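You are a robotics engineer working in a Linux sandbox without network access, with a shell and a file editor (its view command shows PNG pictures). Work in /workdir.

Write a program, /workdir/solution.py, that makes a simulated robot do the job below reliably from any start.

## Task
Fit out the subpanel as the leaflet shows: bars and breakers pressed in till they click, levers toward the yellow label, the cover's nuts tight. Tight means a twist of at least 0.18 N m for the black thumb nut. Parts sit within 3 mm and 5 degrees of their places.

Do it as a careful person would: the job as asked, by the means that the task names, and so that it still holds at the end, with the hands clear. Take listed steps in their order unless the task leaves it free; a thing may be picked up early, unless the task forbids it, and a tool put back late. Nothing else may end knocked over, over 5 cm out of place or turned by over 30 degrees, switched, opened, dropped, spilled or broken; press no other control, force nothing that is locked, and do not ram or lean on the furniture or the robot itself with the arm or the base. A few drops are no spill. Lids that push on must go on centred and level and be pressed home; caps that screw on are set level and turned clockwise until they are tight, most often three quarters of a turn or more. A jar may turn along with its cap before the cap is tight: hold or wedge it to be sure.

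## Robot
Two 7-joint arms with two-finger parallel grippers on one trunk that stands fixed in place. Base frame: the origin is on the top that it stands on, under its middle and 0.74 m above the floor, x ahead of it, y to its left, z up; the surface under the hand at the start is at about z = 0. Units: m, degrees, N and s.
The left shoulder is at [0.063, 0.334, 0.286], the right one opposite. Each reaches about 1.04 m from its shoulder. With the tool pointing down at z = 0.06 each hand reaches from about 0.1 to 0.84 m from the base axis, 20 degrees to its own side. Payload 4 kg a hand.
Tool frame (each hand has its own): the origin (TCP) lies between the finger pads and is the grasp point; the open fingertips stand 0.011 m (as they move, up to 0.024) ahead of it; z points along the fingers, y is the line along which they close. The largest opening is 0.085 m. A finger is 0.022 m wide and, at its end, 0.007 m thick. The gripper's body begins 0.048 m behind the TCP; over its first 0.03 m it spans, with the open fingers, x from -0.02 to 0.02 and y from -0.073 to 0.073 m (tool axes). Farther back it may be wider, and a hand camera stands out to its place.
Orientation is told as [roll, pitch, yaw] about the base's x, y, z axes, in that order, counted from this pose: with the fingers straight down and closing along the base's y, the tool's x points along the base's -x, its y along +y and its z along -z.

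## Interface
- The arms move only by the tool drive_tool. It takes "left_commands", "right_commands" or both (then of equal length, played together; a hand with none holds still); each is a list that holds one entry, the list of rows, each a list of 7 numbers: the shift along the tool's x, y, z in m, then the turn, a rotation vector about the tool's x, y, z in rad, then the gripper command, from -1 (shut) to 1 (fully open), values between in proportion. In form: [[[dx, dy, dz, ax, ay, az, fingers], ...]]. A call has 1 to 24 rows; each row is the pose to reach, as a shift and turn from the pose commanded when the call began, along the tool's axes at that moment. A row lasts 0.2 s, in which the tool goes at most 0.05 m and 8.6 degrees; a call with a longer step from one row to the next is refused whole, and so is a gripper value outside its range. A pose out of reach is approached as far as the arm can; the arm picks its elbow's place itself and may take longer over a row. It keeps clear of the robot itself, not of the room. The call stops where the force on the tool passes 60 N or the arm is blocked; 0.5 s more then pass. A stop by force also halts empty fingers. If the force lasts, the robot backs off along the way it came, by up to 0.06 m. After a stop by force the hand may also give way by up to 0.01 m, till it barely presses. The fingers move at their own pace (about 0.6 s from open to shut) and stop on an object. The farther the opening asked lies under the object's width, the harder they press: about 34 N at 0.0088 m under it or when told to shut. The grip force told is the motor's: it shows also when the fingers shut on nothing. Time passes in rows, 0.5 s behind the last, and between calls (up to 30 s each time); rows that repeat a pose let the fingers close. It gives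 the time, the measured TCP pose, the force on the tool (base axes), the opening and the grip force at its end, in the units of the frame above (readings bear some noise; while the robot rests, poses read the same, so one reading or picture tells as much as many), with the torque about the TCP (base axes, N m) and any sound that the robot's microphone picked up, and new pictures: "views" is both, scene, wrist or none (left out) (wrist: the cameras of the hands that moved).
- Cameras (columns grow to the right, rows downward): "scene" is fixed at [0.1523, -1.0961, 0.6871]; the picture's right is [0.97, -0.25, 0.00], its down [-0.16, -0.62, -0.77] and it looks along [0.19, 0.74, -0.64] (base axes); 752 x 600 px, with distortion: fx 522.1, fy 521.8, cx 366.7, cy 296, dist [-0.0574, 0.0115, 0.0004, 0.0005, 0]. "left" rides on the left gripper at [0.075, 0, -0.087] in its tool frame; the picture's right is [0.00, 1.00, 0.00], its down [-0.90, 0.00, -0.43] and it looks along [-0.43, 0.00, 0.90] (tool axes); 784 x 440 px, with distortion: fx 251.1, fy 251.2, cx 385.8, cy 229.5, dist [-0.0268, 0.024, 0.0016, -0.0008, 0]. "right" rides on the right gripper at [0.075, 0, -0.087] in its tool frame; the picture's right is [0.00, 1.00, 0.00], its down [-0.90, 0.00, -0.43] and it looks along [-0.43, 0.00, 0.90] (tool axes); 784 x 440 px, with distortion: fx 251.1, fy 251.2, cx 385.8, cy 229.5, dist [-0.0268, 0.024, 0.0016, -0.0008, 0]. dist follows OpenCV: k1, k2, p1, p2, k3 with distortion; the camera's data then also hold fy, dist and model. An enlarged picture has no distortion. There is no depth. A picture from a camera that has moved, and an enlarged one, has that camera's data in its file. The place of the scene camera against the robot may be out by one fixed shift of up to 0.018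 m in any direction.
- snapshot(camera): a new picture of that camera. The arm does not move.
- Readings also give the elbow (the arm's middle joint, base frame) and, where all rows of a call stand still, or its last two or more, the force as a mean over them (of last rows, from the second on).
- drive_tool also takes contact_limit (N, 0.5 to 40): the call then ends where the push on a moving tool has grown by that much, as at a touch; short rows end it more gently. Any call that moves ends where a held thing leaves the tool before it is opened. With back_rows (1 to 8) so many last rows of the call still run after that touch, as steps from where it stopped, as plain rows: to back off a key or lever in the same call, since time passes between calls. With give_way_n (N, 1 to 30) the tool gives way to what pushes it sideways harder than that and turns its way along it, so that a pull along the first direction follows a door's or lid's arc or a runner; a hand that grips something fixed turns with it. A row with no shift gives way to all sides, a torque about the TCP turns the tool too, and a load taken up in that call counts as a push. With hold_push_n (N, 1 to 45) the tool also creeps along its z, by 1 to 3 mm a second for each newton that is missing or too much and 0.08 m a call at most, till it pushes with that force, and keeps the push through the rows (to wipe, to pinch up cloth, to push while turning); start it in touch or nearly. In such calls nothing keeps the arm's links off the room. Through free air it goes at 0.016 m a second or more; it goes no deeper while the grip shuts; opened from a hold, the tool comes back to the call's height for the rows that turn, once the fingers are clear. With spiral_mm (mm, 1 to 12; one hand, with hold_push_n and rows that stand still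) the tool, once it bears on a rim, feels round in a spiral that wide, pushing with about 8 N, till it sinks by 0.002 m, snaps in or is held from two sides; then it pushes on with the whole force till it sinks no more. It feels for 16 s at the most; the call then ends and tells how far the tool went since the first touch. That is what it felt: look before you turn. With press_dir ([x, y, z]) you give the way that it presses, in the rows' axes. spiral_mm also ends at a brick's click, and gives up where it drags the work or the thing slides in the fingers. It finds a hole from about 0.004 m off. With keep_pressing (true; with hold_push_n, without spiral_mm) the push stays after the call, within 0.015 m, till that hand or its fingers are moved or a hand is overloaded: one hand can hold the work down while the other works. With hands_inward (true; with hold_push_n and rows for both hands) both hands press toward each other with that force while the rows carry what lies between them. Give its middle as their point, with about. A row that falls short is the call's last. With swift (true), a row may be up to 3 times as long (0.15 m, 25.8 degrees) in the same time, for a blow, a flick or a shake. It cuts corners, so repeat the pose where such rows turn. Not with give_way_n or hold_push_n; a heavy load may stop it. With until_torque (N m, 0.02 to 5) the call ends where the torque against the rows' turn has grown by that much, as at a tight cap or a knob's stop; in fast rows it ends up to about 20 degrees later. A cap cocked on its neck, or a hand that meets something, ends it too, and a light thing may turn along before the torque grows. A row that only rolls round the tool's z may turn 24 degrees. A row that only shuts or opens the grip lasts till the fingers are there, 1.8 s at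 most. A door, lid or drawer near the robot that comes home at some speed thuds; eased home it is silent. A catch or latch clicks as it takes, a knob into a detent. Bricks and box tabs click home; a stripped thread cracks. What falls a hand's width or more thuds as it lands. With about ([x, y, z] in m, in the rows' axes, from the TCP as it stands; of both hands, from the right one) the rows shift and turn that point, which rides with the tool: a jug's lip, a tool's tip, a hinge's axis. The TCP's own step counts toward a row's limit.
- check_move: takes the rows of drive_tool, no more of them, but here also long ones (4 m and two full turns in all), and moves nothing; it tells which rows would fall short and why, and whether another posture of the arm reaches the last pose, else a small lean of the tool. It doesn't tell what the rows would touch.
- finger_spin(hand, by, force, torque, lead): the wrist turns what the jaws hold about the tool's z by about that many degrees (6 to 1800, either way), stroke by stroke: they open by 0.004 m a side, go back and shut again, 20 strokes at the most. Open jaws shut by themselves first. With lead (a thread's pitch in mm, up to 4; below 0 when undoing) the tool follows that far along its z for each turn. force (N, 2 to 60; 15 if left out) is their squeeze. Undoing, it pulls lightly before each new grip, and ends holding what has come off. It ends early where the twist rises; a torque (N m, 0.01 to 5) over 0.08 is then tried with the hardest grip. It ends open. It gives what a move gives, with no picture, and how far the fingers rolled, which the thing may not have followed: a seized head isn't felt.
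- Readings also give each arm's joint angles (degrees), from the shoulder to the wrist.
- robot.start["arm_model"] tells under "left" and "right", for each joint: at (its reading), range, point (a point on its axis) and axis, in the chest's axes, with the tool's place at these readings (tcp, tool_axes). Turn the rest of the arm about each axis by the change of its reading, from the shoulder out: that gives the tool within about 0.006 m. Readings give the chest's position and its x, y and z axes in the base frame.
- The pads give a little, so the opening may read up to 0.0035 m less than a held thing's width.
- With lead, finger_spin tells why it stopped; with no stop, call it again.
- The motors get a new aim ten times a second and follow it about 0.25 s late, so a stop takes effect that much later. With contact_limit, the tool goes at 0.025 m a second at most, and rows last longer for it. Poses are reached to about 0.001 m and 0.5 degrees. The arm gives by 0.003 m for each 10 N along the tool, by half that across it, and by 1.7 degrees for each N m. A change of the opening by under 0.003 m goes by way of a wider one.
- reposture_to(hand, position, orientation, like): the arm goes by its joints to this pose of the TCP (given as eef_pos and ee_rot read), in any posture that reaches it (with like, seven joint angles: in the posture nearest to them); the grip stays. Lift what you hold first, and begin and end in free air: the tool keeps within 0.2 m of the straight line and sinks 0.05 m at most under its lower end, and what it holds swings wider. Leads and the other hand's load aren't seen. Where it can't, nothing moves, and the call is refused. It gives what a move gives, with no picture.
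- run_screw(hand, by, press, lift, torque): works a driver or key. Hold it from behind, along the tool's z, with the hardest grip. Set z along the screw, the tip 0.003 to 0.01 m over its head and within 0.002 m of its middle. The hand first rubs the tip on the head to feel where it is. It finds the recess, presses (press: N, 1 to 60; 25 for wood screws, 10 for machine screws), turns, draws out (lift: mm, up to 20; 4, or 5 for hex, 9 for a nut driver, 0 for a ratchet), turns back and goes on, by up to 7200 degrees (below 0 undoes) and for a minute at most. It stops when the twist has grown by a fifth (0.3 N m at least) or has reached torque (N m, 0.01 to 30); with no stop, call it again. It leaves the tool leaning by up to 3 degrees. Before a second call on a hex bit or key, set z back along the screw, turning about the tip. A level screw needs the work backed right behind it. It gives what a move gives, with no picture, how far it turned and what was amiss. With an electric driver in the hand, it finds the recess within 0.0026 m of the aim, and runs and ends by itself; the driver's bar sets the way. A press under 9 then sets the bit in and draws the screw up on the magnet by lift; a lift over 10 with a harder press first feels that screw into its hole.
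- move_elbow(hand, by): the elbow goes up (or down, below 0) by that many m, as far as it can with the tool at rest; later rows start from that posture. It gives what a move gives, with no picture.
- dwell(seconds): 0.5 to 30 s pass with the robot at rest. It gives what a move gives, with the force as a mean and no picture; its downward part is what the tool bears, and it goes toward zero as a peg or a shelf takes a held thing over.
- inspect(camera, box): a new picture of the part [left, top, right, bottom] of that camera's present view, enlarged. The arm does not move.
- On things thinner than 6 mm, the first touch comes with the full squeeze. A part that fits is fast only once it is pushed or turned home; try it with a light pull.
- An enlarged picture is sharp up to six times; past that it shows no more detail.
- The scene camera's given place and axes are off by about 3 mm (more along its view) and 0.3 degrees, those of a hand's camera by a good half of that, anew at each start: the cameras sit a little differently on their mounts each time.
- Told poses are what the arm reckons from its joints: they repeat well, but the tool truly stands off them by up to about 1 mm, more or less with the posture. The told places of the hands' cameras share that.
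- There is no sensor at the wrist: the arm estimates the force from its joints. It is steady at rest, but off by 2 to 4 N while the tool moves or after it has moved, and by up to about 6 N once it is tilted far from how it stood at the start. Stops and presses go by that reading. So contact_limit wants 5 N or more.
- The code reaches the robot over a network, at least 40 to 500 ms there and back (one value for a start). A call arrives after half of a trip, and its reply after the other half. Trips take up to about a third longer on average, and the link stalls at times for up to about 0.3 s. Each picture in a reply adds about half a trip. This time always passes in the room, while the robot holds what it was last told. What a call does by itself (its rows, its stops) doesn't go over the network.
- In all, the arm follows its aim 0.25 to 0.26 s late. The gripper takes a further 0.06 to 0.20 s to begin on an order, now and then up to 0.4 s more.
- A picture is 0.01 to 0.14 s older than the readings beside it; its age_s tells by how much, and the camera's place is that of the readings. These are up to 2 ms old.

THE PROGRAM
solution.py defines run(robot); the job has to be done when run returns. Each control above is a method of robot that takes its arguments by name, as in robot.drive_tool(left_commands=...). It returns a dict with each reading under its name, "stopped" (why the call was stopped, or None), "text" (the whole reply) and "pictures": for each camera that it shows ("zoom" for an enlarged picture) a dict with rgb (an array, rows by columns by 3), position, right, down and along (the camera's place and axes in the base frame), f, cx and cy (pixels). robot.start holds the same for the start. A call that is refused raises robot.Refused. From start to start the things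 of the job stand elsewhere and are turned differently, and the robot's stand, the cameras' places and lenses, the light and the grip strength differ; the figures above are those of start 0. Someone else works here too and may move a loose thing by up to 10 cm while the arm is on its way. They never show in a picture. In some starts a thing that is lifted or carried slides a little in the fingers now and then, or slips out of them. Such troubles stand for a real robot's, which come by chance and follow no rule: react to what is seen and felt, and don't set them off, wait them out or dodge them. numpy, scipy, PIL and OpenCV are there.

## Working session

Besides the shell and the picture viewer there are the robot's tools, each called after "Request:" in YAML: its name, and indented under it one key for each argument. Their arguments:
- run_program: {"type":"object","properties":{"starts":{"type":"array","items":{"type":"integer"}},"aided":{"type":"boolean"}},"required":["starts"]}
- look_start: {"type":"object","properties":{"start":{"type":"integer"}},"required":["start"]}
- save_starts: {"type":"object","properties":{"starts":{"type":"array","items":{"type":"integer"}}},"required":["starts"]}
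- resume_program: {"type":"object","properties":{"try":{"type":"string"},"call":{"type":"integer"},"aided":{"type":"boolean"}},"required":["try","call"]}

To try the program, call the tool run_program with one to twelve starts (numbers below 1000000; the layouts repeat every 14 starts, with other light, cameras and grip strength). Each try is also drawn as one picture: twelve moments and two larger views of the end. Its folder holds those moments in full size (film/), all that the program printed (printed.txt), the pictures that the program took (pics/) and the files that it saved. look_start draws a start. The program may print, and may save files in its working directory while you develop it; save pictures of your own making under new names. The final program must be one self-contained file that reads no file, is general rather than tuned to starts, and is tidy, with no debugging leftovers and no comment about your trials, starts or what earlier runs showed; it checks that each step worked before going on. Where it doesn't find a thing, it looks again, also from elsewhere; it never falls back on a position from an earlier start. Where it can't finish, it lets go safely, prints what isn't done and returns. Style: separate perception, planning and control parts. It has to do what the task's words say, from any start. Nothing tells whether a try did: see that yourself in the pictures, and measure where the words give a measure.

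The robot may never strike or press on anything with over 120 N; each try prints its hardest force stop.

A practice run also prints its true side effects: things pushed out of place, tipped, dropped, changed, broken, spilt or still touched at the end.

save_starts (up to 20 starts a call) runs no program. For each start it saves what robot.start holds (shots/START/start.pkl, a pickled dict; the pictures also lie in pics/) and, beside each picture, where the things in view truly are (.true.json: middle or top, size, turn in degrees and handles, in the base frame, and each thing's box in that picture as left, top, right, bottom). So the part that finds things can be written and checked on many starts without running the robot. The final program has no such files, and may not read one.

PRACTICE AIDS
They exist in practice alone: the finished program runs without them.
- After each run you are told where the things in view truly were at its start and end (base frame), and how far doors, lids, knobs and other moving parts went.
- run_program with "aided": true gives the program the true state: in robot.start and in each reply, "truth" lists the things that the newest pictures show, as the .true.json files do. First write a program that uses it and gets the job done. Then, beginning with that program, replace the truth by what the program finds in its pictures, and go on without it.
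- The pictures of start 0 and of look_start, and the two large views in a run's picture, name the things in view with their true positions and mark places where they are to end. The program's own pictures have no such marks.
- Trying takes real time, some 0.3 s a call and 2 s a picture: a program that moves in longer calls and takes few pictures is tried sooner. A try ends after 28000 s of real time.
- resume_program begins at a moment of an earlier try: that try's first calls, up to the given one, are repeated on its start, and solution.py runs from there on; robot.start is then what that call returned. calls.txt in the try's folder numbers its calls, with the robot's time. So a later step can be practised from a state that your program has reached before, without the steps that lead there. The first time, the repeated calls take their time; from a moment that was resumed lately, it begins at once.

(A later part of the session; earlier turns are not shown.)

```bash
cd /workdir; for d in runs/024_start56 runs/024_start59; do echo "### $d"; awk '/== thumb nut/{f=1} f' $d/printed.txt | grep -v "drive_tool" | cut -c1-150; done
```

```text
### runs/024_start56
 675 c367 == thumb nut ('right', '[317.5 61.6 1.5 | -0.0 0.0 -5.4]', 'seat', 'hold 0 cost 14') (1.3s)
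 681 c370    resting p73 [318.6 60.7 3.4 | -0.0 0.0 -16.2] d [1.2 -0.8 1.9 | 0.0 0.0 -10.8] 0.67 
 688 c373    resting p74 [318.5 60.4 2.4 | -0.0 0.0 -10.6] d [-0.0 -0.4 -1.0 | -0.0 0.0 -5.4] 0.61 
 698 c379    picked w 25.8 (26.0) off [0.5 0.0 0.2 | 0.0 0.0 0.0] 
 702 c382    held p75 [0.5 -0.0 0.1 | -0.0 0.3 -0.0] 0.86 
 702 c382    housing p75 [1.0 0.2 0.8 | 0.0 -0.0 -0.0] 0.89 
 708 c387    held p76 [0.4 0.2 0.0 | -0.0 0.1 0.0] 0.86 
 708 c387    housing p76 [-0.4 0.1 0.4 | 0.0 0.0 0.3] 0.80 
 716 c392    press True at [-0.3 -0.4 4.6 | -0.1 0.0 0.2] 
 718 c393 strokes ('right', 0, -30, 180, 67) 
 720 c395    housing p77 [0.4 -0.6 -0.3 | -0.0 0.0 -0.2] 0.83 
 720 c395    in seat p77 [-0.0 0.0 4.3 | 0.0 -0.0 -0.0] 
 730 c400    stroke False 9 [244.5 -202.2 113.5 | -179.6 -0.1 -103.2] F[ 0.9 -9.4  0.3] T[-0.11  0.4   0.08] w25.8 g23 
 738 c402    stroke False 9 [244.6 -202.4 113.1 | 179.9 -0.3 -103.2] F[ 1.8 -9.5 -0.3] T[-0.13  0.22  0.11] w25.8 g22 
 745 c404    stroke False 9 [244.6 -201.9 112.3 | -180.0 -0.2 -102.9] F[ 1.6 -6.4 -0.8] T[ 0.25  0.24 -0.01] w25.5 g23 
 753 c406    stroke False 9 [244.6 -201.9 111.9 | -179.9 -0.4 -103.0] F[ 1.8 -5.2 -0.3] T[-0.32  0.5   0.15] w25.5 g22 
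 761 c408    stroke False 9 [244.7 -202.2 111.2 | -180.0 -0.2 -103.2] F[ 1.5 -6.3 -1.5] T[0.09 0.36 0.05] w25.5 g22 
 768 c410    stroke False 9 [244.4 -202.5 110.1 | -179.8 -0.2 -103.4] F[ 1.1 -6.5 -1.8] T[0.3  0.33 0.16] w25.5 g22 
 776 c412    stroke False 9 [244.5 -202.7 109.8 | -179.7 -0.4 -102.9] F[ 3.  -7.8 -1.2] T[0.05 0.58 0.05] w25.5 g23 
 784 c414    stroke False 9 [244.4 -202.7 109.6 | 179.9 -0.2 -103.2] F[ 0.9 -5.7  1. ] T[0.01 0.77 0.29] w25.5 g22 
 796 c416    stroke True 24 [245.0 -202.9 109.4 | -179.9 -0.6 -81.2] F[ 0.5 -2.  -2.9] T[0.19 0.14 0.02] w25.5 g37 
 802 c418    stroke True 24 [244.9 -200.7 110.2 | 180.0 0.1 48.3] F[-1.2 -2.3 -0.5] T[0.31 0.24 0.19] w27.0 g34 
 806 c421    housing p78 [0.1 -0.8 -0.1 | -0.0 -0.0 -0.0] 0.79 
 806 c421    in seat p78 [-0.0 -0.0 0.1 | 0.0 -0.0 -0.0] 
 806 c421 == thumb nut ('right', '[160.1 130.5 1.3 | -0.0 0.0 -5.4]', 'seat', 'hold 0 cost 12') 
 814 c425    resting p79 [160.5 128.9 0.9 | -0.0 0.0 -10.8] d [0.6 -1.5 -0.4 | -0.0 -0.0 -5.4] 0.85 
 822 c428    resting p80 [159.7 128.4 -2.1 | -0.0 -0.0 -11.2] d [-0.8 -0.6 -2.9 | -0.0 -0.0 -5.4] 0.91 
 832 c434    picked w 26.2 (26.0) off [-0.5 0.0 -0.7 | 0.0 0.0 0.0] 
 839 c438    held p81 [-0.0 -0.6 -0.0 | 0.1 -0.1 0.0] 0.86 
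 839 c438    housing p81 [-0.5 1.6 -0.6 | -0.0 -0.0 0.1] 0.79 
 846 c443    held p82 [0.1 -0.3 -0.0 | 0.1 0.0 0.0] 0.86 
 846 c443    housing p82 [0.2 -0.2 -0.0 | 0.0 -0.0 0.2] 0.65 
 853 c447    press True at [0.5 -0.1 4.4 | -0.1 -0.3 0.0] 
 854 c448 strokes ('right', 0, -90, 180, 51) 
 856 c450    housing p83 [0.1 0.4 0.1 | -0.0 -0.0 0.0] 0.85 
 856 c450    in seat p83 [-0.0 0.0 4.3 | 0.0 -0.0 -0.0] 
 866 c455    stroke False 9 [467.1 -411.4 115.1 | -179.9 -0.2 -162.5] F[-5.3 -3.1  0. ] T[0.46 0.18 0.15] w25.8 g23 
 874 c457    stroke False 9 [467.5 -411.3 113.7 | -180.0 0.2 -162.8] F[-1.9 -5.8 -2.6] T[0.5  0.35 0.11] w25.8 g23 
 882 c459    stroke False 9 [468.1 -410.9 112.9 | -179.9 0.2 -162.7] F[-0.9 -4.6 -0.9] T[0.03 0.35 0.16] w25.8 g23 
 890 c461    stroke False 9 [468.3 -410.6 111.3 | -179.9 0.5 -162.7] F[-0.4 -6.5  0.5] T[0.19 0.06 0.23] w25.8 g22 
 898 c463    stroke False 9 [468.8 -410.6 112.4 | -179.9 0.6 -162.4] F[-1.7 -2.1 -2.2] T[0.11 0.15 0.05] w25.8 g22 
 905 c465    stroke False 9 [468.1 -410.4 112.2 | -179.7 0.3 -162.6] F[-2.3 -4.4 -3. ] T[0.   0.15 0.25] w25.5 g22 
 913 c467    stroke False 9 [468.4 -410.3 110.5 | -179.9 0.4 -163.0] F[-2.  -6.1 -2.1] T[0.34 0.35 0.24] w25.5 g22 
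 923 c469    stroke False 9 [468.8 -410.3 110.8 | -179.7 0.8 -162.2] F[ 2.1  2.7 -3. ] T[0.19 0.01 0.22] w25.8 g22 
 934 c471    stroke False 24 [468.8 -410.7 109.2 | 179.9 0.1 -154.4] F[-0.9  0.6 -1.2] T[0.5  0.19 0.17] w25.5 g37 
 946 c473    stroke False 24 [469.0 -410.4 109.0 | -179.7 0.3 -154.5] F[ 0.2 -0.3 -0.7] T[0.22 0.16 0.29] w26.2 g32 
 955 c475    stroke False 24 [469.0 -410.2 109.0 | -180.0 0.5 -154.7] F[ 2.8  0.2 -2. ] T[0.33 0.32 0.03] w27.0 g32 
 965 c477    stroke False 24 [468.5 -410.5 110.2 | -179.9 -0.0 -154.7] F[-2.  -2.5  0. ] T[0.18 0.25 0.16] w27.0 g34 
 971 c479    stroke True 24 [469.0 -410.4 110.4 | 180.0 -0.2 -0.3] F[ 2.2 -2.  -2.2] T[0.21 0.36 0.06] w26.2 g32 
 976 c481    stroke True 24 [469.3 -410.9 110.4 | -179.9 -0.2 -35.0] F[ 0.9 -0.4 -0.8] T[-0.06  0.1   0.05] w27.0 g30 
 980 c484    housing p84 [-0.8 0.1 -0.0 | -0.0 0.0 0.2] 0.84 
 980 c484    in seat p84 [-0.0 -0.0 -2.0 | -0.0 -0.0 -0.0] 
The subpanel is fitted out.
### runs/024_start59
 806 c427 == thumb nut ('left', '[189.4 608.6 1.5 | -0.0 0.0 -5.4]', 'seat', 'hold 0 cost 18') (1.0s)
 815 c431    resting p79 [188.5 609.9 2.2 | 0.0 0.0 -10.8] d [-1.0 1.2 0.7 | 0.0 0.0 -5.4] 0.92 
 822 c434    resting p80 [188.3 609.9 2.5 | -0.0 0.0 -11.2] d [-0.2 -0.1 0.3 | -0.0 -0.0 -5.4] 0.95 
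 833 c440    picked w 26.5 (26.0) off [0.5 0.0 0.6 | 0.0 0.0 0.0] 
 837 c443    held p81 [0.1 0.5 0.0 | -0.1 0.0 0.0] 0.86 
 837 c443    housing p81 [0.1 -0.8 0.0 | 0.0 0.0 0.1] 0.52 
 844 c448    held p82 [-0.1 0.5 -0.1 | -0.1 -0.1 0.0] 0.86 
 844 c448    housing p82 [-0.7 0.6 0.4 | -0.0 -0.0 0.4] 0.34 
thumb nut: the housing is not where it was
 849 c452    held p83 [-0.0 0.4 -0.0 | -0.1 -0.1 0.0] 0.86 
 862 c458 == thumb nut ('left', '[329.0 487.5 0.0 | 0.0 0.0 -30.0]', 'seat', 'hold 0 cost 28') 
 883 c467 calib p86 [345.5 220.5 -0.5 | 0.0 0.0 -90.7] 0.83 fix [-1.4 -1.9  0.2] [-0.23  0.04  0.16] (1.4s)
 883 c467 == thumb nut ('left', '[329.0 487.5 0.0 | 0.0 0.0 -30.0]', 'seat', 'hold 0 cost 16') 
 891 c471    resting p87 [329.5 488.0 0.9 | -0.0 -0.0 -35.4] d [0.2 0.7 0.9 | -0.0 -0.0 -5.4] 0.63 
 898 c474    resting p88 [329.2 487.7 1.7 | -0.0 -0.0 -35.8] d [-0.1 -0.4 0.8 | -0.0 -0.0 -5.4] 0.95 
 909 c480    picked w 26.0 (26.0) off [-0.9 0.0 -1.0 | 0.0 0.0 0.0] 
 912 c483    held p89 [0.5 0.2 0.1 | -0.0 0.2 -0.0] 0.86 
 912 c483    housing p89 [0.3 -0.4 -0.3 | 0.0 -0.0 0.1] 0.59 
 919 c488    held p90 [0.4 0.3 -0.1 | -0.1 0.0 -0.0] 0.87 
 919 c488    housing p90 [0.0 -0.4 -0.3 | 0.0 0.0 -0.2] 0.42 
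thumb nut: the housing is not where it was
 923 c492    held p91 [0.2 0.1 -0.1 | -0.0 0.0 -0.0] 0.87 
 937 c498 == thumb nut ('left', '[329.0 487.5 0.0 | 0.0 0.0 0.0]', 'seat', 'hold 0 cost 28') 
 956 c508 calib p94 [345.4 220.7 -0.5 | 0.0 -0.0 -90.9] 0.82 fix [-0.6  0.7 -0.1] [ 0.28 -0.05  0.38] (1.8s)
 956 c508 == thumb nut ('left', '[329.0 487.5 0.0 | 0.0 0.0 0.0]', 'seat', 'hold 0 cost 15') 
 963 c511    resting p95 [328.4 487.0 1.8 | 0.0 -0.0 -5.4] d [-0.6 -0.5 1.8 | 0.0 -0.0 -5.4] 0.85 
 970 c514    resting p96 [329.2 487.1 4.7 | 0.0 0.0 -5.8] d [0.8 0.1 2.9 | 0.0 0.0 -5.4] 0.93 
 981 c520    picked w 26.5 (26.0) off [-0.4 0.0 0.3 | 0.0 0.0 0.0] 
 984 c523    held p97 [-1.1 0.3 2.3 | -0.1 -1.9 -0.0] 0.85 
 984 c523    housing p97 [0.9 -1.0 0.2 | 0.0 -0.0 -0.1] 0.64 
 988 c526    held p98 [-1.0 0.3 2.4 | -0.1 -1.8 -0.0] 0.87 
 988 c526    housing p98 [-0.4 0.1 0.0 | 0.0 -0.0 0.1] 0.74 
 996 c531    press True at [-0.6 -0.7 4.6 | 0.2 -0.1 -0.0] 
 998 c532 strokes ('left', 0, -60, 180, 72) 
1001 c534    housing p99 [1.1 0.3 0.1 | 0.0 0.0 -0.2] 0.56 
1001 c534    in seat p99 [-0.0 -0.0 6.6 | 0.0 -0.0 -0.0] 
1012 c539    stroke False 9 [272.6 355.0 116.1 | -179.9 0.2 -151.4] F[-5.2 -1.6  1.6] T[0.08 0.03 0.04] w25.6 g18 
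1020 c541    stroke False 9 [272.5 355.1 114.8 | -180.0 0.0 -151.8] F[-4.4 -3.8  1.7] T[ 0.15 -0.15  0.09] w25.6 g19 
1028 c543    stroke False 9 [273.4 355.5 114.2 | 180.0 0.4 -151.7] F[-1.4  1.8  0.2] T[ 0.25 -0.05  0.06] w25.6 g18 
1035 c545    stroke False 9 [273.1 355.2 114.5 | 179.9 0.2 -151.6] F[0.7 2.4 1.8] T[0.   0.03 0.02] w25.6 g19 
1040 c547    stroke True 9 [272.5 355.1 113.8 | 180.0 0.1 28.9] F[-1.2 -1.3  1. ] T[ 0.18 -0.03 -0.13] w25.6 g12 
1048 c549    stroke False 24 [273.2 355.4 113.6 | -180.0 0.2 -143.1] F[0.  0.9 0.3] T[ 0.38 -0.09 -0.08] w25.6 g23 
1055 c551    stroke False 9 [273.4 355.2 113.3 | 179.7 0.3 -151.2] F[-1.8 -4.1  1.5] T[ 0.17 -0.29 -0.05] w26.5 g24 
1063 c553    stroke False 9 [272.9 355.0 113.0 | -180.0 0.1 -151.9] F[-3.4 -2.6  0.9] T[ 0.05  0.01 -0.01] w26.5 g21 
1071 c555    stroke True 9 [273.5 355.3 112.9 | 179.9 0.3 -151.4] F[-0.2 -2.1 -0.4] T[ 0.24 -0.14  0.03] w26.5 g21 
1081 c557    stroke False 24 [273.5 355.6 112.1 | 179.8 0.3 -143.6] F[0.2 1.9 0.8] T[-0.02 -0.06 -0.01] w26.0 g20 
1090 c559    stroke False 9 [272.4 355.0 111.6 | -180.0 0.1 -151.1] F[-2.6 -3.   1.4] T[ 0.26 -0.01 -0.01] w26.9 g23 
1096 c561    stroke False 9 [273.0 355.3 110.9 | 179.9 0.0 -151.4] F[-1.5 -0.7  3.5] T[-0.16 -0.23 -0.03] w26.9 g23 
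1104 c563    stroke False 9 [272.4 355.1 110.4 | -179.9 0.3 -151.6] F[-4.2 -3.8  2. ] T[ 0.24  0.   -0.04] w26.9 g23 
1113 c565    stroke False 9 [272.6 355.3 111.0 | 179.8 0.3 -151.3] F[-1.7 -0.3  2.9] T[ 0.17 -0.22  0.02] w26.5 g22 
1123 c567    stroke False 24 [272.5 355.1 110.0 | 179.7 0.1 -143.3] F[ 0.9 -1.4  1.3] T[0.19 0.2  0.09] w26.9 g22 
1132 c569    stroke False 24 [272.3 354.8 110.2 | 180.0 0.0 -143.4] F[-3.6  0.3  1.7] T[ 0.14 -0.02  0.23] w26.9 g22 
1142 c571    stroke False 24 [272.3 355.2 108.8 | -179.9 0.1 -143.1] F[-1.3 -2.   1.4] T[ 0.12 -0.08  0.17] w26.9 g21 
1153 c573    stroke False 24 [272.1 354.9 108.9 | 179.9 -0.1 -143.1] F[-4.1  1.2  1.2] T[ 0.02 -0.27  0.22] w26.9 g21 
1162 c575    stroke True 24 [273.3 355.8 109.8 | -179.8 0.1 -55.3] F[-1.5  0.1  1.4] T[ 0.42 -0.53 -0.25] w25.6 g19 
thumb nut: it does not tighten on its stud
1166 c577 strokes ('left', 0, -60, 180, 74) 
1172 c579    housing p100 [-0.1 0.2 0.1 | 0.0 0.0 -0.1] 0.57 
1172 c579    in seat p100 [-0.0 -0.0 0.6 | 0.0 -0.0 -0.0] 
1181 c584    stroke True 9 [273.4 355.5 110.8 | -179.6 0.2 6.1] F[0.2 0.1 2.1] T[-0.16  0.01 -0.19] w26.9 g24 
1185 c586    stroke True 24 [273.6 355.8 110.5 | 180.0 0.0 15.2] F[ 0.5 -0.5  1.1] T[ 0.16 -0.18  0.12] w26.0 g20 
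1188 c589    housing p101 [0.2 -1.5 -0.2 | 0.0 0.0 -0.3] 0.53 
1188 c589    in seat p101 [-0.0 0.0 -0.4 | -0.0 -0.0 -0.0] 
1188 c589 == thumb nut ('left', '[155.1 412.9 1.4 | -0.0 0.0 -5.4]', 'relay [176.0 100.5 0.0 | 0.0 0.0 -60.0]', 'hold 4 cost 36') (15.0s)
1209 c592    resting p102 [153.6 412.5 1.1 | -0.0 0.0 -10.8] d [-1.4 -0.6 -0.3 | -0.0 0.0 -5.4] 0.93 
1216 c595    resting p103 [153.0 412.3 0.2 | 0.0 -0.0 -11.2] d [-0.6 -0.2 -0.9 | 0.0 -0.0 -5.4] 0.94 
1226 c601    picked w 26.5 (26.0) off [0.2 -0.0 0.4 | 0.0 0.0 0.0] 
1233 c605    held p104 [-0.5 0.3 0.1 | -0.1 0.2 0.0] 0.87 
1247 c611 == thumb nut ('left', '[176.0 100.5 0.0 | 0.0 0.0 -60.0]', 'seat', 'hold 0 cost 9') (2.3s)
1253 c614    resting p105 [176.2 99.5 0.4 | 0.0 0.0 -65.4] d [1.0 -0.3 0.4 | 0.0 0.0 -5.4] 0.93 
1261 c617    resting p106 [176.4 99.3 1.1 | 0.0 0.0 -65.8] d [0.2 0.0 0.7 | 0.0 0.0 -5.4] 0.88 
1272 c623    picked w 26.9 (26.0) off [0.0 0.0 0.6 | 0.0 0.0 0.0] 
1275 c626    held p107 [-0.2 0.4 0.1 | -0.1 -0.1 0.0] 0.87 
1275 c626    housing p107 [-1.5 2.1 0.4 | -0.0 -0.0 0.5] 0.82 
1281 c631    held p108 [-1.5 0.4 0.7 | -0.1 2.6 -0.0] 0.87 
1281 c631    housing p108 [-0.1 -0.4 -0.2 | -0.0 -0.0 0.1] 0.73 
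1290 c636    press True at [0.0 0.8 6.3 | 0.2 -0.0 -0.4] 
1291 c637 strokes ('left', 0, -90, 180, 52) 
1294 c639    housing p109 [0.1 0.3 0.3 | 0.0 -0.0 0.2] 0.80 
1294 c639    in seat p109 [-0.0 -0.0 5.6 | -0.0 -0.0 -0.0] 
1305 c644    stroke False 9 [417.8 85.9 115.7 | -179.9 0.1 179.3] F[-1.3  1.2 -1.3] T[-0.11 -0.32  0.11] w26.0 g20 
1313 c646    stroke False 9 [417.6 85.9 115.4 | 179.7 -0.1 178.7] F[-7.  -0.7  0.9] T[ 0.19 -0.13 -0.02] w25.6 g18 
1322 c648    stroke False 9 [418.3 86.1 114.8 | -179.9 0.0 178.9] F[-0.9 -2.4  0.8] T[ 0.26 -0.22 -0.08] w25.6 g19 
1329 c650    stroke False 9 [418.6 85.9 114.1 | 179.8 0.4 179.2] F[ 0.  -2.6  0.8] T[ 0.03 -0.39  0.16] w25.6 g18 
1338 c652    stroke False 9 [418.2 86.0 113.1 | -179.9 0.1 179.0] F[-2.8 -4.5  1.2] T[-0.01 -0.07 -0.07] w25.6 g18 
1344 c654    stroke True 9 [417.8 86.6 113.3 | -179.8 0.1 -35.6] F[ 0.2 -0.6  0.6] T[0.08 0.04 0.16] w25.6 g18 
1352 c656    stroke False 24 [419.2 85.9 113.1 | 179.9 0.3 -173.3] F[-0.2  0.8  2.1] T[ 0.01 -0.26  0.12] w25.6 g19 
1359 c658    stroke False 9 [417.9 86.1 112.1 | 180.0 -0.3 178.8] F[-3.7 -2.9  0.1] T[0.15 0.   0.07] w26.5 g23 
1366 c660    stroke False 9 [418.7 86.0 111.6 | 179.8 0.4 179.0] F[ 1.3 -4.   1. ] T[ 0.12 -0.34  0.07] w26.5 g21 
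1373 c662    stroke False 9 [418.6 86.0 111.1 | 179.8 0.4 178.8] F[-0.3 -4.8  1.9] T[ 0.2  -0.21  0.1 ] w26.0 g18 
1379 c664    stroke True 9 [418.0 86.2 111.6 | -179.8 0.2 -10.4] F[-0.5 -1.4  1.9] T[ 0.05 -0.09 -0.1 ] w26.0 g18 
1382 c666    stroke True 24 [417.3 86.2 110.3 | 179.8 -0.3 -5.2] F[-0.7 -2.7  2. ] T[ 0.41 -0.17  0.03] w26.5 g20 
1386 c669    housing p110 [-0.3 0.3 -0.2 | 0.0 -0.0 -0.1] 0.73 
1386 c669    in seat p110 [-0.0 -0.0 1.1 | -0.0 -0.0 0.0] 
The subpanel is fitted out.
```

```bash
cd /workdir; ls runs | tr '\n' ' '; echo; cat dev/x9.py dev/x10.py dev/x11.py; grep -l finger_spin runs/*/calls.txt
```

```text
002_start3 003_start3 004_start3 005_start3 006_start14 006_start16 006_start21 007_start3 008_start3 009_start3 010_start3 011_start3 012_start3 013_start3 014_start28 014_start29 014_start30 014_start31 014_start32 014_start33 014_start34 015_start35 015_start36 015_start37 015_start38 015_start39 015_start40 015_start41 016_start3 017_start3 018_start3 019_start3 020_start4 021_start4 022_start49 023_start44 023_start46 023_start48 023_start54 023_start55 024_start56 024_start58 024_start59 024_start60 024_start62 024_start63 024_start68 mocka mockb 

def jl(arm): return '%s %s F%s T%s w%.1f g%.0f el %s' % (fmt(arm.pose), np.degrees(arm.joints).round(), arm.reading('force'), arm.reading('ft_torque'), arm.width/MM, arm.reading('finger_force'), arm.reading('elbow'))
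def resumed(robot, n):
    s0 = pickle.load(open('/workdir/shots/%d/start.pkl' % n, 'rb'))
    cur = dict(robot.start); robot.start = {**s0, **{k: v for k, v in cur.items() if k != 'pictures'}}
def run(robot):
    resumed(robot, 3)
    f=Fitter(robot); arm=f.arms[0]
    st=pickle.load(open('/workdir/runs/018_start3/p013.pkl','rb'))['state']
    arm.camera_fix[:]=st['fix'][0][0]; f.table.housing=Thing(HOUSING,st['housing'])
    seat=shift(-.1342,-.074,.074)
    arm.opening=0.036
    mid=arm.pose; arm.settle(mid); log(jl(arm))
    def rows(pairs):
        out=[]
        for p,w in pairs:
            arm.opening=w; out+=arm.rows([p])['left_commands'][0]
        return {'left_commands':[out]}
    arm.follow([mid@turn('z',-23.5*k) for k in (1,2,3,4)]); log(jl(arm))
    for k in range(15):
        a=arm.aim=shift(z=-0.52*MM*k)@mid@turn('z',-94)
        fw=[a@turn('z',23.5*i) for i in range(9)]
        arm.aim=fw[0] if k==0 else last
        pairs=[(fw[0],0.036)]+[(p,0.021) for p in fw]+[(fw[-1],0.021)]+[(p,0.036) for p in fw[::-1]]
        if k%3==2:
            arm.command('drive_tool',fw[-1],views='none',**rows(pairs[:11])); log('  mid',jl(arm)); pairs=pairs[11:]
        arm.command('drive_tool',fw[0],views='none',**rows(pairs),**({'contact_limit':10} if k%3==1 else {})); last=arm.aim
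        log(k,jl(arm))
    arm.follow([arm.aim@turn('z',23.5*k) for k in (1,2,3,4)]); log(jl(arm))
    arm.spin(720,0.3); log(jl(arm))
    f.seen_in_seat(NUT,seat)

def probe(arm, *targets, n=8, quiet=False):
    poses=[]; a=arm.aim
    for t in targets:
        poses+=[blend(a,t,(i+1)/n) for i in range(n)]; a=t
    r=arm.link.robot.check_move(**arm.rows(poses))
    return r['text'][:330].replace('\n',' ; ')
def jl(arm): return '%s %s F%s T%s w%.1f g%.0f el %s' % (fmt(arm.pose), np.degrees(arm.joints).round(), arm.reading('force'), arm.reading('ft_torque'), arm.width/MM, arm.reading('finger_force'), arm.reading('elbow'))
def run(robot):
    f=Fitter(robot); L,R=f.arms
    R.reposture(f.planner.parking[R]); log(jl(R))
    L.reposture(L.chain.solve(pointing_down(0.30,-0.2,0.25,180))); log(jl(L))
    L.set_fingers(0.036)
    stud=(0.1603,-0.3123)
    for park in [(0.17,-0.67,0.30,60),(0.08,-0.85,0.35,60)]:
        R.reposture(R.chain.solve(pointing_down(*park))); log(jl(R))
        for yaw in range(60,301,20):
            t=pointing_down(0.28,-0.29,0.2,yaw)
            q=L.chain.solve(t)
            if q is None: print(yaw,'noik'); continue
            L.reposture(q)
            print(yaw, round(yaw_of(t)), np.degrees(L.joints).round(), probe(L, pointing_down(0.26,-0.295,0.115,yaw), pointing_down(*stud,0.115,yaw), n=12))

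def jl(arm): return '%s %s F%s T%s w%.1f g%.0f el %s' % (fmt(arm.pose), np.degrees(arm.joints).round(), arm.reading('force'), arm.reading('ft_torque'), arm.width/MM, arm.reading('finger_force'), arm.reading('elbow').round(2))
def tighten(self, seat):
    housing = self.table.housing
    self.rise()
    s = self.planner.strokes(seat); arm = s.arm
    log('strokes', s.arm.side, s.hold.lean, s.first, s.arc, s.cost)
    self.take_over(arm); self.go(arm, s.joints)
    seen = self.seen_in_seat(NUT, seat); height = seen[2, 3]
    def at(deg): return housing.pose @ seat @ standing(0, 0, height, s.first - deg) @ inverse(s.hold.pose)
    arm.set_fingers(0.038)
    arm.settle(raised(at(0), 0.038))
    arm.move(at(0), step=5*MM, rest=1, contact_limit=8); arm.settle(at(0)); log(jl(arm))
    step = 7.5 if s.hold.lean else 22.5
    angles = np.linspace(0, s.arc, 1 + math.ceil(s.arc / step))
    r = arm.link.robot.check_move(**arm.rows([at(a) for a in angles])); print({k: v for k, v in r.items() if not k.startswith(('left', 'right', 'chest'))})
    for k in range(40):
        arm.opening = 0.020
        ok = arm.follow([at(a) for a in angles], until_torque=0.3); log(k, 'fwd', jl(arm))
        if not ok:
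            print(arm.link.readings['text'][:300])
            arm.follow([arm.aim]*3); t1 = arm.reading('ft_torque'); log('held', jl(arm))
            arm.set_fingers(0.034); log('open', jl(arm), 'dT', t1 - arm.reading('ft_torque'))
            now = (s.first - yaw_of(inverse(housing.pose @ seat) @ arm.pose @ s.hold.pose) + 30) % 360 - 30
            arm.move(*[at(a) for a in angles[::-1] if a <= now or a == 0])
            if abs((t1 - arm.reading('ft_torque'))[2]) > 0.15 and k > 12 * 180 / s.arc * 0.7: break
            continue
        height = max(0, height - s.arc / 360 * MM)
        arm.opening = 0.034
        arm.follow([at(a) for a in angles[::-1]])
    log('MARK')
    arm.set_fingers(0.020); log('shut', jl(arm))
    for a in range(4, 44, 4):
        arm.follow([at(a)]*3); log(a, jl(arm))
    arm.set_fingers(0.034); log('open', jl(arm))
    self.seen_in_seat(NUT, seat)
Fitter.tighten = tighten
def run(robot):
    f = Fitter(robot)
    f.survey()
    f.steps = [STEPS[11], STEPS[13]]
    f.do_step(); f.do_step()
runs/011_start3/calls.txt
runs/012_start3/calls.txt
runs/013_start3/calls.txt
runs/017_start3/calls.txt
runs/018_start3/calls.txt
runs/019_start3/calls.txt
```

```bash
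cd /workdir; for d in runs/017* runs/018* runs/019* runs/020* runs/021*; do echo "### $d"; grep -iE "spin|rolled|twist|torque" $d/printed.txt | cut -c1-330 | tail -14; done
```

```text
### runs/017_start3
1093 c494      finger_spin  stopped: the twist at the wrist rose to the torque asked for | heard: None | F [-2.1, -0.9, 0.6] z 110.9 w 40.8 15.0
### runs/018_start3
 140 c71      drive_tool  stopped: stopped in row 2 (left hand): the torque grew by the amount asked; the | heard: None | F [1.1, -0.5, -0.6] z 114.6 w 25.9 
### runs/019_start3
 248 c24      finger_spin  stopped: the jaws are shut, and hold nothing | heard: None | F [-0.2, -2.8, -0.3] z 157.4 w 0.0 0.0
### runs/020_start4
### runs/021_start4
 399 c164      drive_tool  stopped: stopped in row 9 (left hand): the torque grew by the amount asked; the | heard: None | F [-1.5, -1.5, 0.4] z 106.0 w 26.1 
left_ft_torque: [0.22, -0.08, -0.13]
 405 c168      drive_tool  stopped: stopped in row 5 (left hand): the torque grew by the amount asked; the | heard: None | F [-1.3, 0.7, -1.6] z 106.4 w 26.1 
left_ft_torque: [-0.09, -0.12, 0.12]
```

```bash
cd /workdir; for d in runs/011* runs/012* runs/013*; do echo "### $d"; grep -n finger_spin $d/calls.txt | cut -c1-200; grep -iE -A1 "spin|rolled|twist" $d/printed.txt | cut -c1-300 | tail -24; done; tail -32 runs/017_start3/printed.txt | cut -c1-200; grep -n finger_spin runs/01[789]*/calls.txt | cut -c1-200
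```

```text
### runs/011_start3
195:195 334.2 s finger_spin
197:197 394.6 s finger_spin
199:199 454.9 s finger_spin
time_s: 334.2 ; eef_pos: [0.4173, 0.085, 0.1124] ; ee_rot: [-0.3, 0.5, 89.4] ; force: [-0.2, -2.4, 0.4] ; mean force: [0.36, -1.87, 0.11] ; ft_torque: [0.39, -0.03, -0.05] ; gripper_width: 0.0389 ; finger_force: 0.1 ; joint angles: [11.7, 35.1, -33.2, 104.9, 25.3, 47.0, 33.1] ; stops so far: 1, the 
[-0.4 0.8 -3.3 | -0.00 0.50 179.90] F[0.36, -1.87, 0.11] T[0.39, -0.03, -0.05] w38.9 g0 {'fingers ro
time_s: 394.6 ; eef_pos: [0.4172, 0.0858, 0.1093] ; ee_rot: [-1.0, 1.0, 88.9] ; force: [1.1, 0.3, 0.4] ; mean force: [1.28, -0.48, 0.89] ; ft_torque: [-0.03, 0.1, -0.13] ; gripper_width: 0.0389 ; finger_force: 0.0 ; joint angles: [15.3, 33.4, -27.1, 106.3, 20.9, 43.8, 37.6] ; stops so far: 1, the ha
[0.4 0.7 -0.2 | 0.70 1.00 -179.61] F[1.28, -0.48, 0.89] T[-0.03, 0.1, -0.13] w38.9 g0 {'fingers roll
time_s: 454.9 ; eef_pos: [0.4172, 0.0858, 0.1076] ; ee_rot: [-1.8, 0.9, 88.5] ; force: [-0.7, -1.5, 0.1] ; mean force: [-0.2, -1.07, 0.24] ; ft_torque: [0.28, -0.07, 0.0] ; gripper_width: 0.0389 ; finger_force: 0.1 ; joint angles: [17.0, 32.8, -24.9, 107.1, 20.4, 42.3, 38.3] ; stops so far: 1, the h
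[0.4 0.7 1.5 | 1.50 0.90 -179.20] F[-0.2, -1.07, 0.24] T[0.28, -0.07, 0.0] w38.9 g0 {'fingers rolled
{'call': 311.7177047729492, 'n': 8, 'pic': 8.618331909179688}
### runs/012_start3
237:237 404.0 s finger_spin
time_s: 404.0 ; eef_pos: [0.4179, 0.0855, 0.1089] ; ee_rot: [-0.4, 0.2, 130.9] ; force: [-0.4, -0.6, 0.7] ; mean force: [-0.25, -0.43, 0.78] ; ft_torque: [0.3, 0.02, -0.03] ; gripper_width: 0.0389 ; finger_force: 0.0 ; joint angles: [44.0, 31.1, 13.7, 106.2, -9.8, 43.6, 24.0] ; stops so far: 1, the 
{'call': 226.64238572120667, 'n': 48, 'pic': 1.8579685688018799}
### runs/013_start3
237:237 404.0 s finger_spin
239:239 416.0 s finger_spin
241:241 428.4 s finger_spin
243:243 435.9 s finger_spin
245:245 442.8 s finger_spin
247:247 449.4 s finger_spin
0.3 [-0.0 -0.1 0.2 | -0.21 0.02 3.00] F[-1.24, -0.94, -0.08] T[0.15, -0.26, 0.02] w38.9 g0 {'stopped': 'the twist at the wrist rose to the torque asked for', 'fingers rolled': 1.0, 'strokes': 2} 416.0
    [{'name': 'black thumb nut', 'centre': [0.418, 0.085, 0.085], 'size': [0.027, 0.026, 0.021], 'yaw': 56.0, 'tilt': 0, 'foot_top_z': [0.075, 0.096]}, {'name': 'black thumb nut', 'centre': [0.153, 0.413, 0.011], 'size': [0.027, 0.026, 0.021], 'yaw': 159.0, 'tilt': 0, 'foot_top_z': [0.0, 0.021]}]
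0.4 [-0.1 -0.2 0.4 | -0.24 0.12 16.60] F[-0.16, -1.4, 0.67] T[0.39, -0.11, -0.06] w39.2 g0 {'stopped': 'the twist at the wrist rose to the torque asked for', 'fingers rolled': 8.0, 'strokes': 2} 428.4
    [{'name': 'black thumb nut', 'centre': [0.418, 0.085, 0.085], 'size': [0.027, 0.026, 0.021], 'yaw': 45.0, 'tilt': 0, 'foot_top_z': [0.075, 0.096]}, {'name': 'black thumb nut', 'centre': [0.153, 0.413, 0.011], 'size': [0.027, 0.026, 0.021], 'yaw': 159.0, 'tilt': 0, 'foot_top_z': [0.0, 0.021]}]
0.6 [0.6 -0.7 0.6 | -0.09 0.34 76.70] F[-1.12, -1.14, 0.52] T[0.2, -0.23, 0.14] w39.7 g0 {'fingers rolled': 60.0, 'strokes': 1} 435.9
    [{'name': 'black thumb nut', 'centre': [0.418, 0.085, 0.085], 'size': [0.027, 0.026, 0.021], 'yaw': 44.0, 'tilt': 0, 'foot_top_z': [0.075, 0.096]}, {'name': 'black thumb nut', 'centre': [0.153, 0.413, 0.011], 'size': [0.027, 0.026, 0.021], 'yaw': 159.0, 'tilt': 0, 'foot_top_z': [0.0, 0.021]}]
1.0 [0.2 -0.7 0.4 | 0.05 -0.08 136.30] F[-1.74, -1.16, 0.55] T[0.17, -0.34, 0.06] w40.0 g0 {'fingers rolled': 60.0, 'strokes': 1} 442.8
    [{'name': 'black thumb nut', 'centre': [0.418, 0.085, 0.085], 'size': [0.027, 0.026, 0.021], 'yaw': 44.0, 'tilt': 0, 'foot_top_z': [0.075, 0.096]}, {'name': 'black thumb nut', 'centre': [0.153, 0.413, 0.011], 'size': [0.027, 0.026, 0.021], 'yaw': 159.0, 'tilt': 0, 'foot_top_z': [0.0, 0.021]}]
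2.0 [0.5 -0.5 0.3 | 0.34 -0.22 -163.50] F[-0.44, -0.73, 0.35] T[0.02, -0.1, -0.03] w40.8 g0 {'fingers rolled': 60.0, 'strokes': 1} 449.4
    [{'name': 'black thumb nut', 'centre': [0.418, 0.085, 0.085], 'size': [0.027, 0.026, 0.021], 'yaw': 43.0, 'tilt': 0, 'foot_top_z': [0.075, 0.096]}, {'name': 'black thumb nut', 'centre': [0.153, 0.413, 0.011], 'size': [0.027, 0.026, 0.021], 'yaw': 159.0, 'tilt': 0, 'foot_top_z': [0.0, 0.021]}]
 855 c463    held p85 [0.0 0.1 0.2 | -0.0 0.1 -0.0] 0.88 
 855 c463    housing p85 [-0.4 0.8 -0.6 | 0.0 0.0 -0.1] 0.65 
 861 c468    held p86 [0.1 -0.0 0.2 | 0.0 0.1 0.0] 0.87 
 861 c468    housing p86 [0.2 -0.4 -0.4 | 0.0 0.0 -0.1] 0.62 
 867 c472      drive_tool 8 stopped: stopped in row 8 (left hand): the force on the tool changed by as much | heard: None | F [-0.7, -0.9, 1.4] z 118.5 w 26.7 
 869 c473      drive_tool 16 stopped: stopped in row 8 (left hand): the force on the tool changed by as much | heard: None | F [-2.6, -3.3, 2.1] z 113.7 w 26.7 
 869 c473    press True at [1.2 -0.2 3.5 | 0.4 -0.0 0.2] 
1093 c494      finger_spin  stopped: the twist at the wrist rose to the torque asked for | heard: None | F [-2.1, -0.9, 0.6] z 110.9 w 40.8 15.0
1095 c496    housing p87 [0.3 1.2 -0.0 | -0.0 -0.0 0.3] 0.58 
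1095 c496    in seat p87 [0.0 0.0 -3.8 | 0.0 0.0 -0.0] 
1095 c496 == thumb nut ('right', '[153.9 413.0 1.2 | -0.0 0.0 -5.3]', 'relay [194.0 162.0 0.0 | 0.0 0.0 30.0]', 'hold 3 cost 6') (1.9s)
1120 c503    resting p88 [152.8 413.3 -0.9 | 0.0 0.0 -10.7] d [-1.1 0.1 -2.1 | 0.0 0.0 -5.3] 0.86 
thumb nut: it lies otherwise than it seemed
1120 c503 == thumb nut ('right', '[152.8 413.3 -0.9 | 0.0 0.0 -10.7]', 'relay [194.0 234.0 0.0 | 0.0 0.0 60.0]', 'hold 3 cost 10') (1.9s)
thumb nut: the right arm has no free way
1120 c503 == thumb nut ('right', '[152.8 413.3 -0.9 | 0.0 0.0 -10.7]', 'relay [194.0 234.0 0.0 | 0.0 0.0 60.0]', 'hold 3 cost 10') (1.9s)
thumb nut: the right arm has no free way
1120 c503 == thumb nut ('right', '[152.8 413.3 -0.9 | 0.0 0.0 -10.7]', 'relay [194.0 234.0 0.0 | 0.0 0.0 60.0]', 'hold 3 cost 10') (1.8s)
thumb nut: the right arm has no free way
1120 c503 == thumb nut ('right', '[152.8 413.3 -0.9 | 0.0 0.0 -10.7]', 'relay [194.0 234.0 0.0 | 0.0 0.0 60.0]', 'hold 3 cost 10') (1.8s)
thumb nut: the right arm has no free way
1120 c503 == thumb nut ('right', '[152.8 413.3 -0.9 | 0.0 0.0 -10.7]', 'relay [194.0 234.0 0.0 | 0.0 0.0 60.0]', 'hold 3 cost 10') (1.8s)
thumb nut: the right arm has no free way
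1120 c503 == thumb nut ('right', '[152.8 413.3 -0.9 | 0.0 0.0 -10.7]', 'relay [194.0 234.0 0.0 | 0.0 0.0 60.0]', 'hold 3 cost 10') (1.9s)
thumb nut: the right arm has no free way
1120 c503 == thumb nut ('right', '[152.8 413.3 -0.9 | 0.0 0.0 -10.7]', 'relay [194.0 234.0 0.0 | 0.0 0.0 60.0]', 'hold 3 cost 10') (1.9s)
thumb nut: the right arm has no free way
1120 c503 == thumb nut ('right', '[152.8 413.3 -0.9 | 0.0 0.0 -10.7]', 'relay [194.0 234.0 0.0 | 0.0 0.0 60.0]', 'hold 3 cost 10') (1.9s)
thumb nut: the right arm has no free way
1120 c503 == thumb nut ('right', '[152.8 413.3 -0.9 | 0.0 0.0 -10.7]', 'relay [194.0 234.0 0.0 | 0.0 0.0 60.0]', 'hold 3 cost 10') (1.9s)
thumb nut: the right arm has no free way
Stopped, as the thumb nut could not be fitted. Not done: thumb nut.
runs/017_start3/calls.txt:479:479 942.4 s finger_spin
runs/017_start3/calls.txt:484:484 1005.9 s finger_spin
runs/017_start3/calls.txt:489:489 1076.1 s finger_spin
runs/017_start3/calls.txt:494:494 1092.8 s finger_spin
runs/018_start3/calls.txt:81:81 165.2 s finger_spin
runs/019_start3/calls.txt:88:88 247.6 s finger_spin
```

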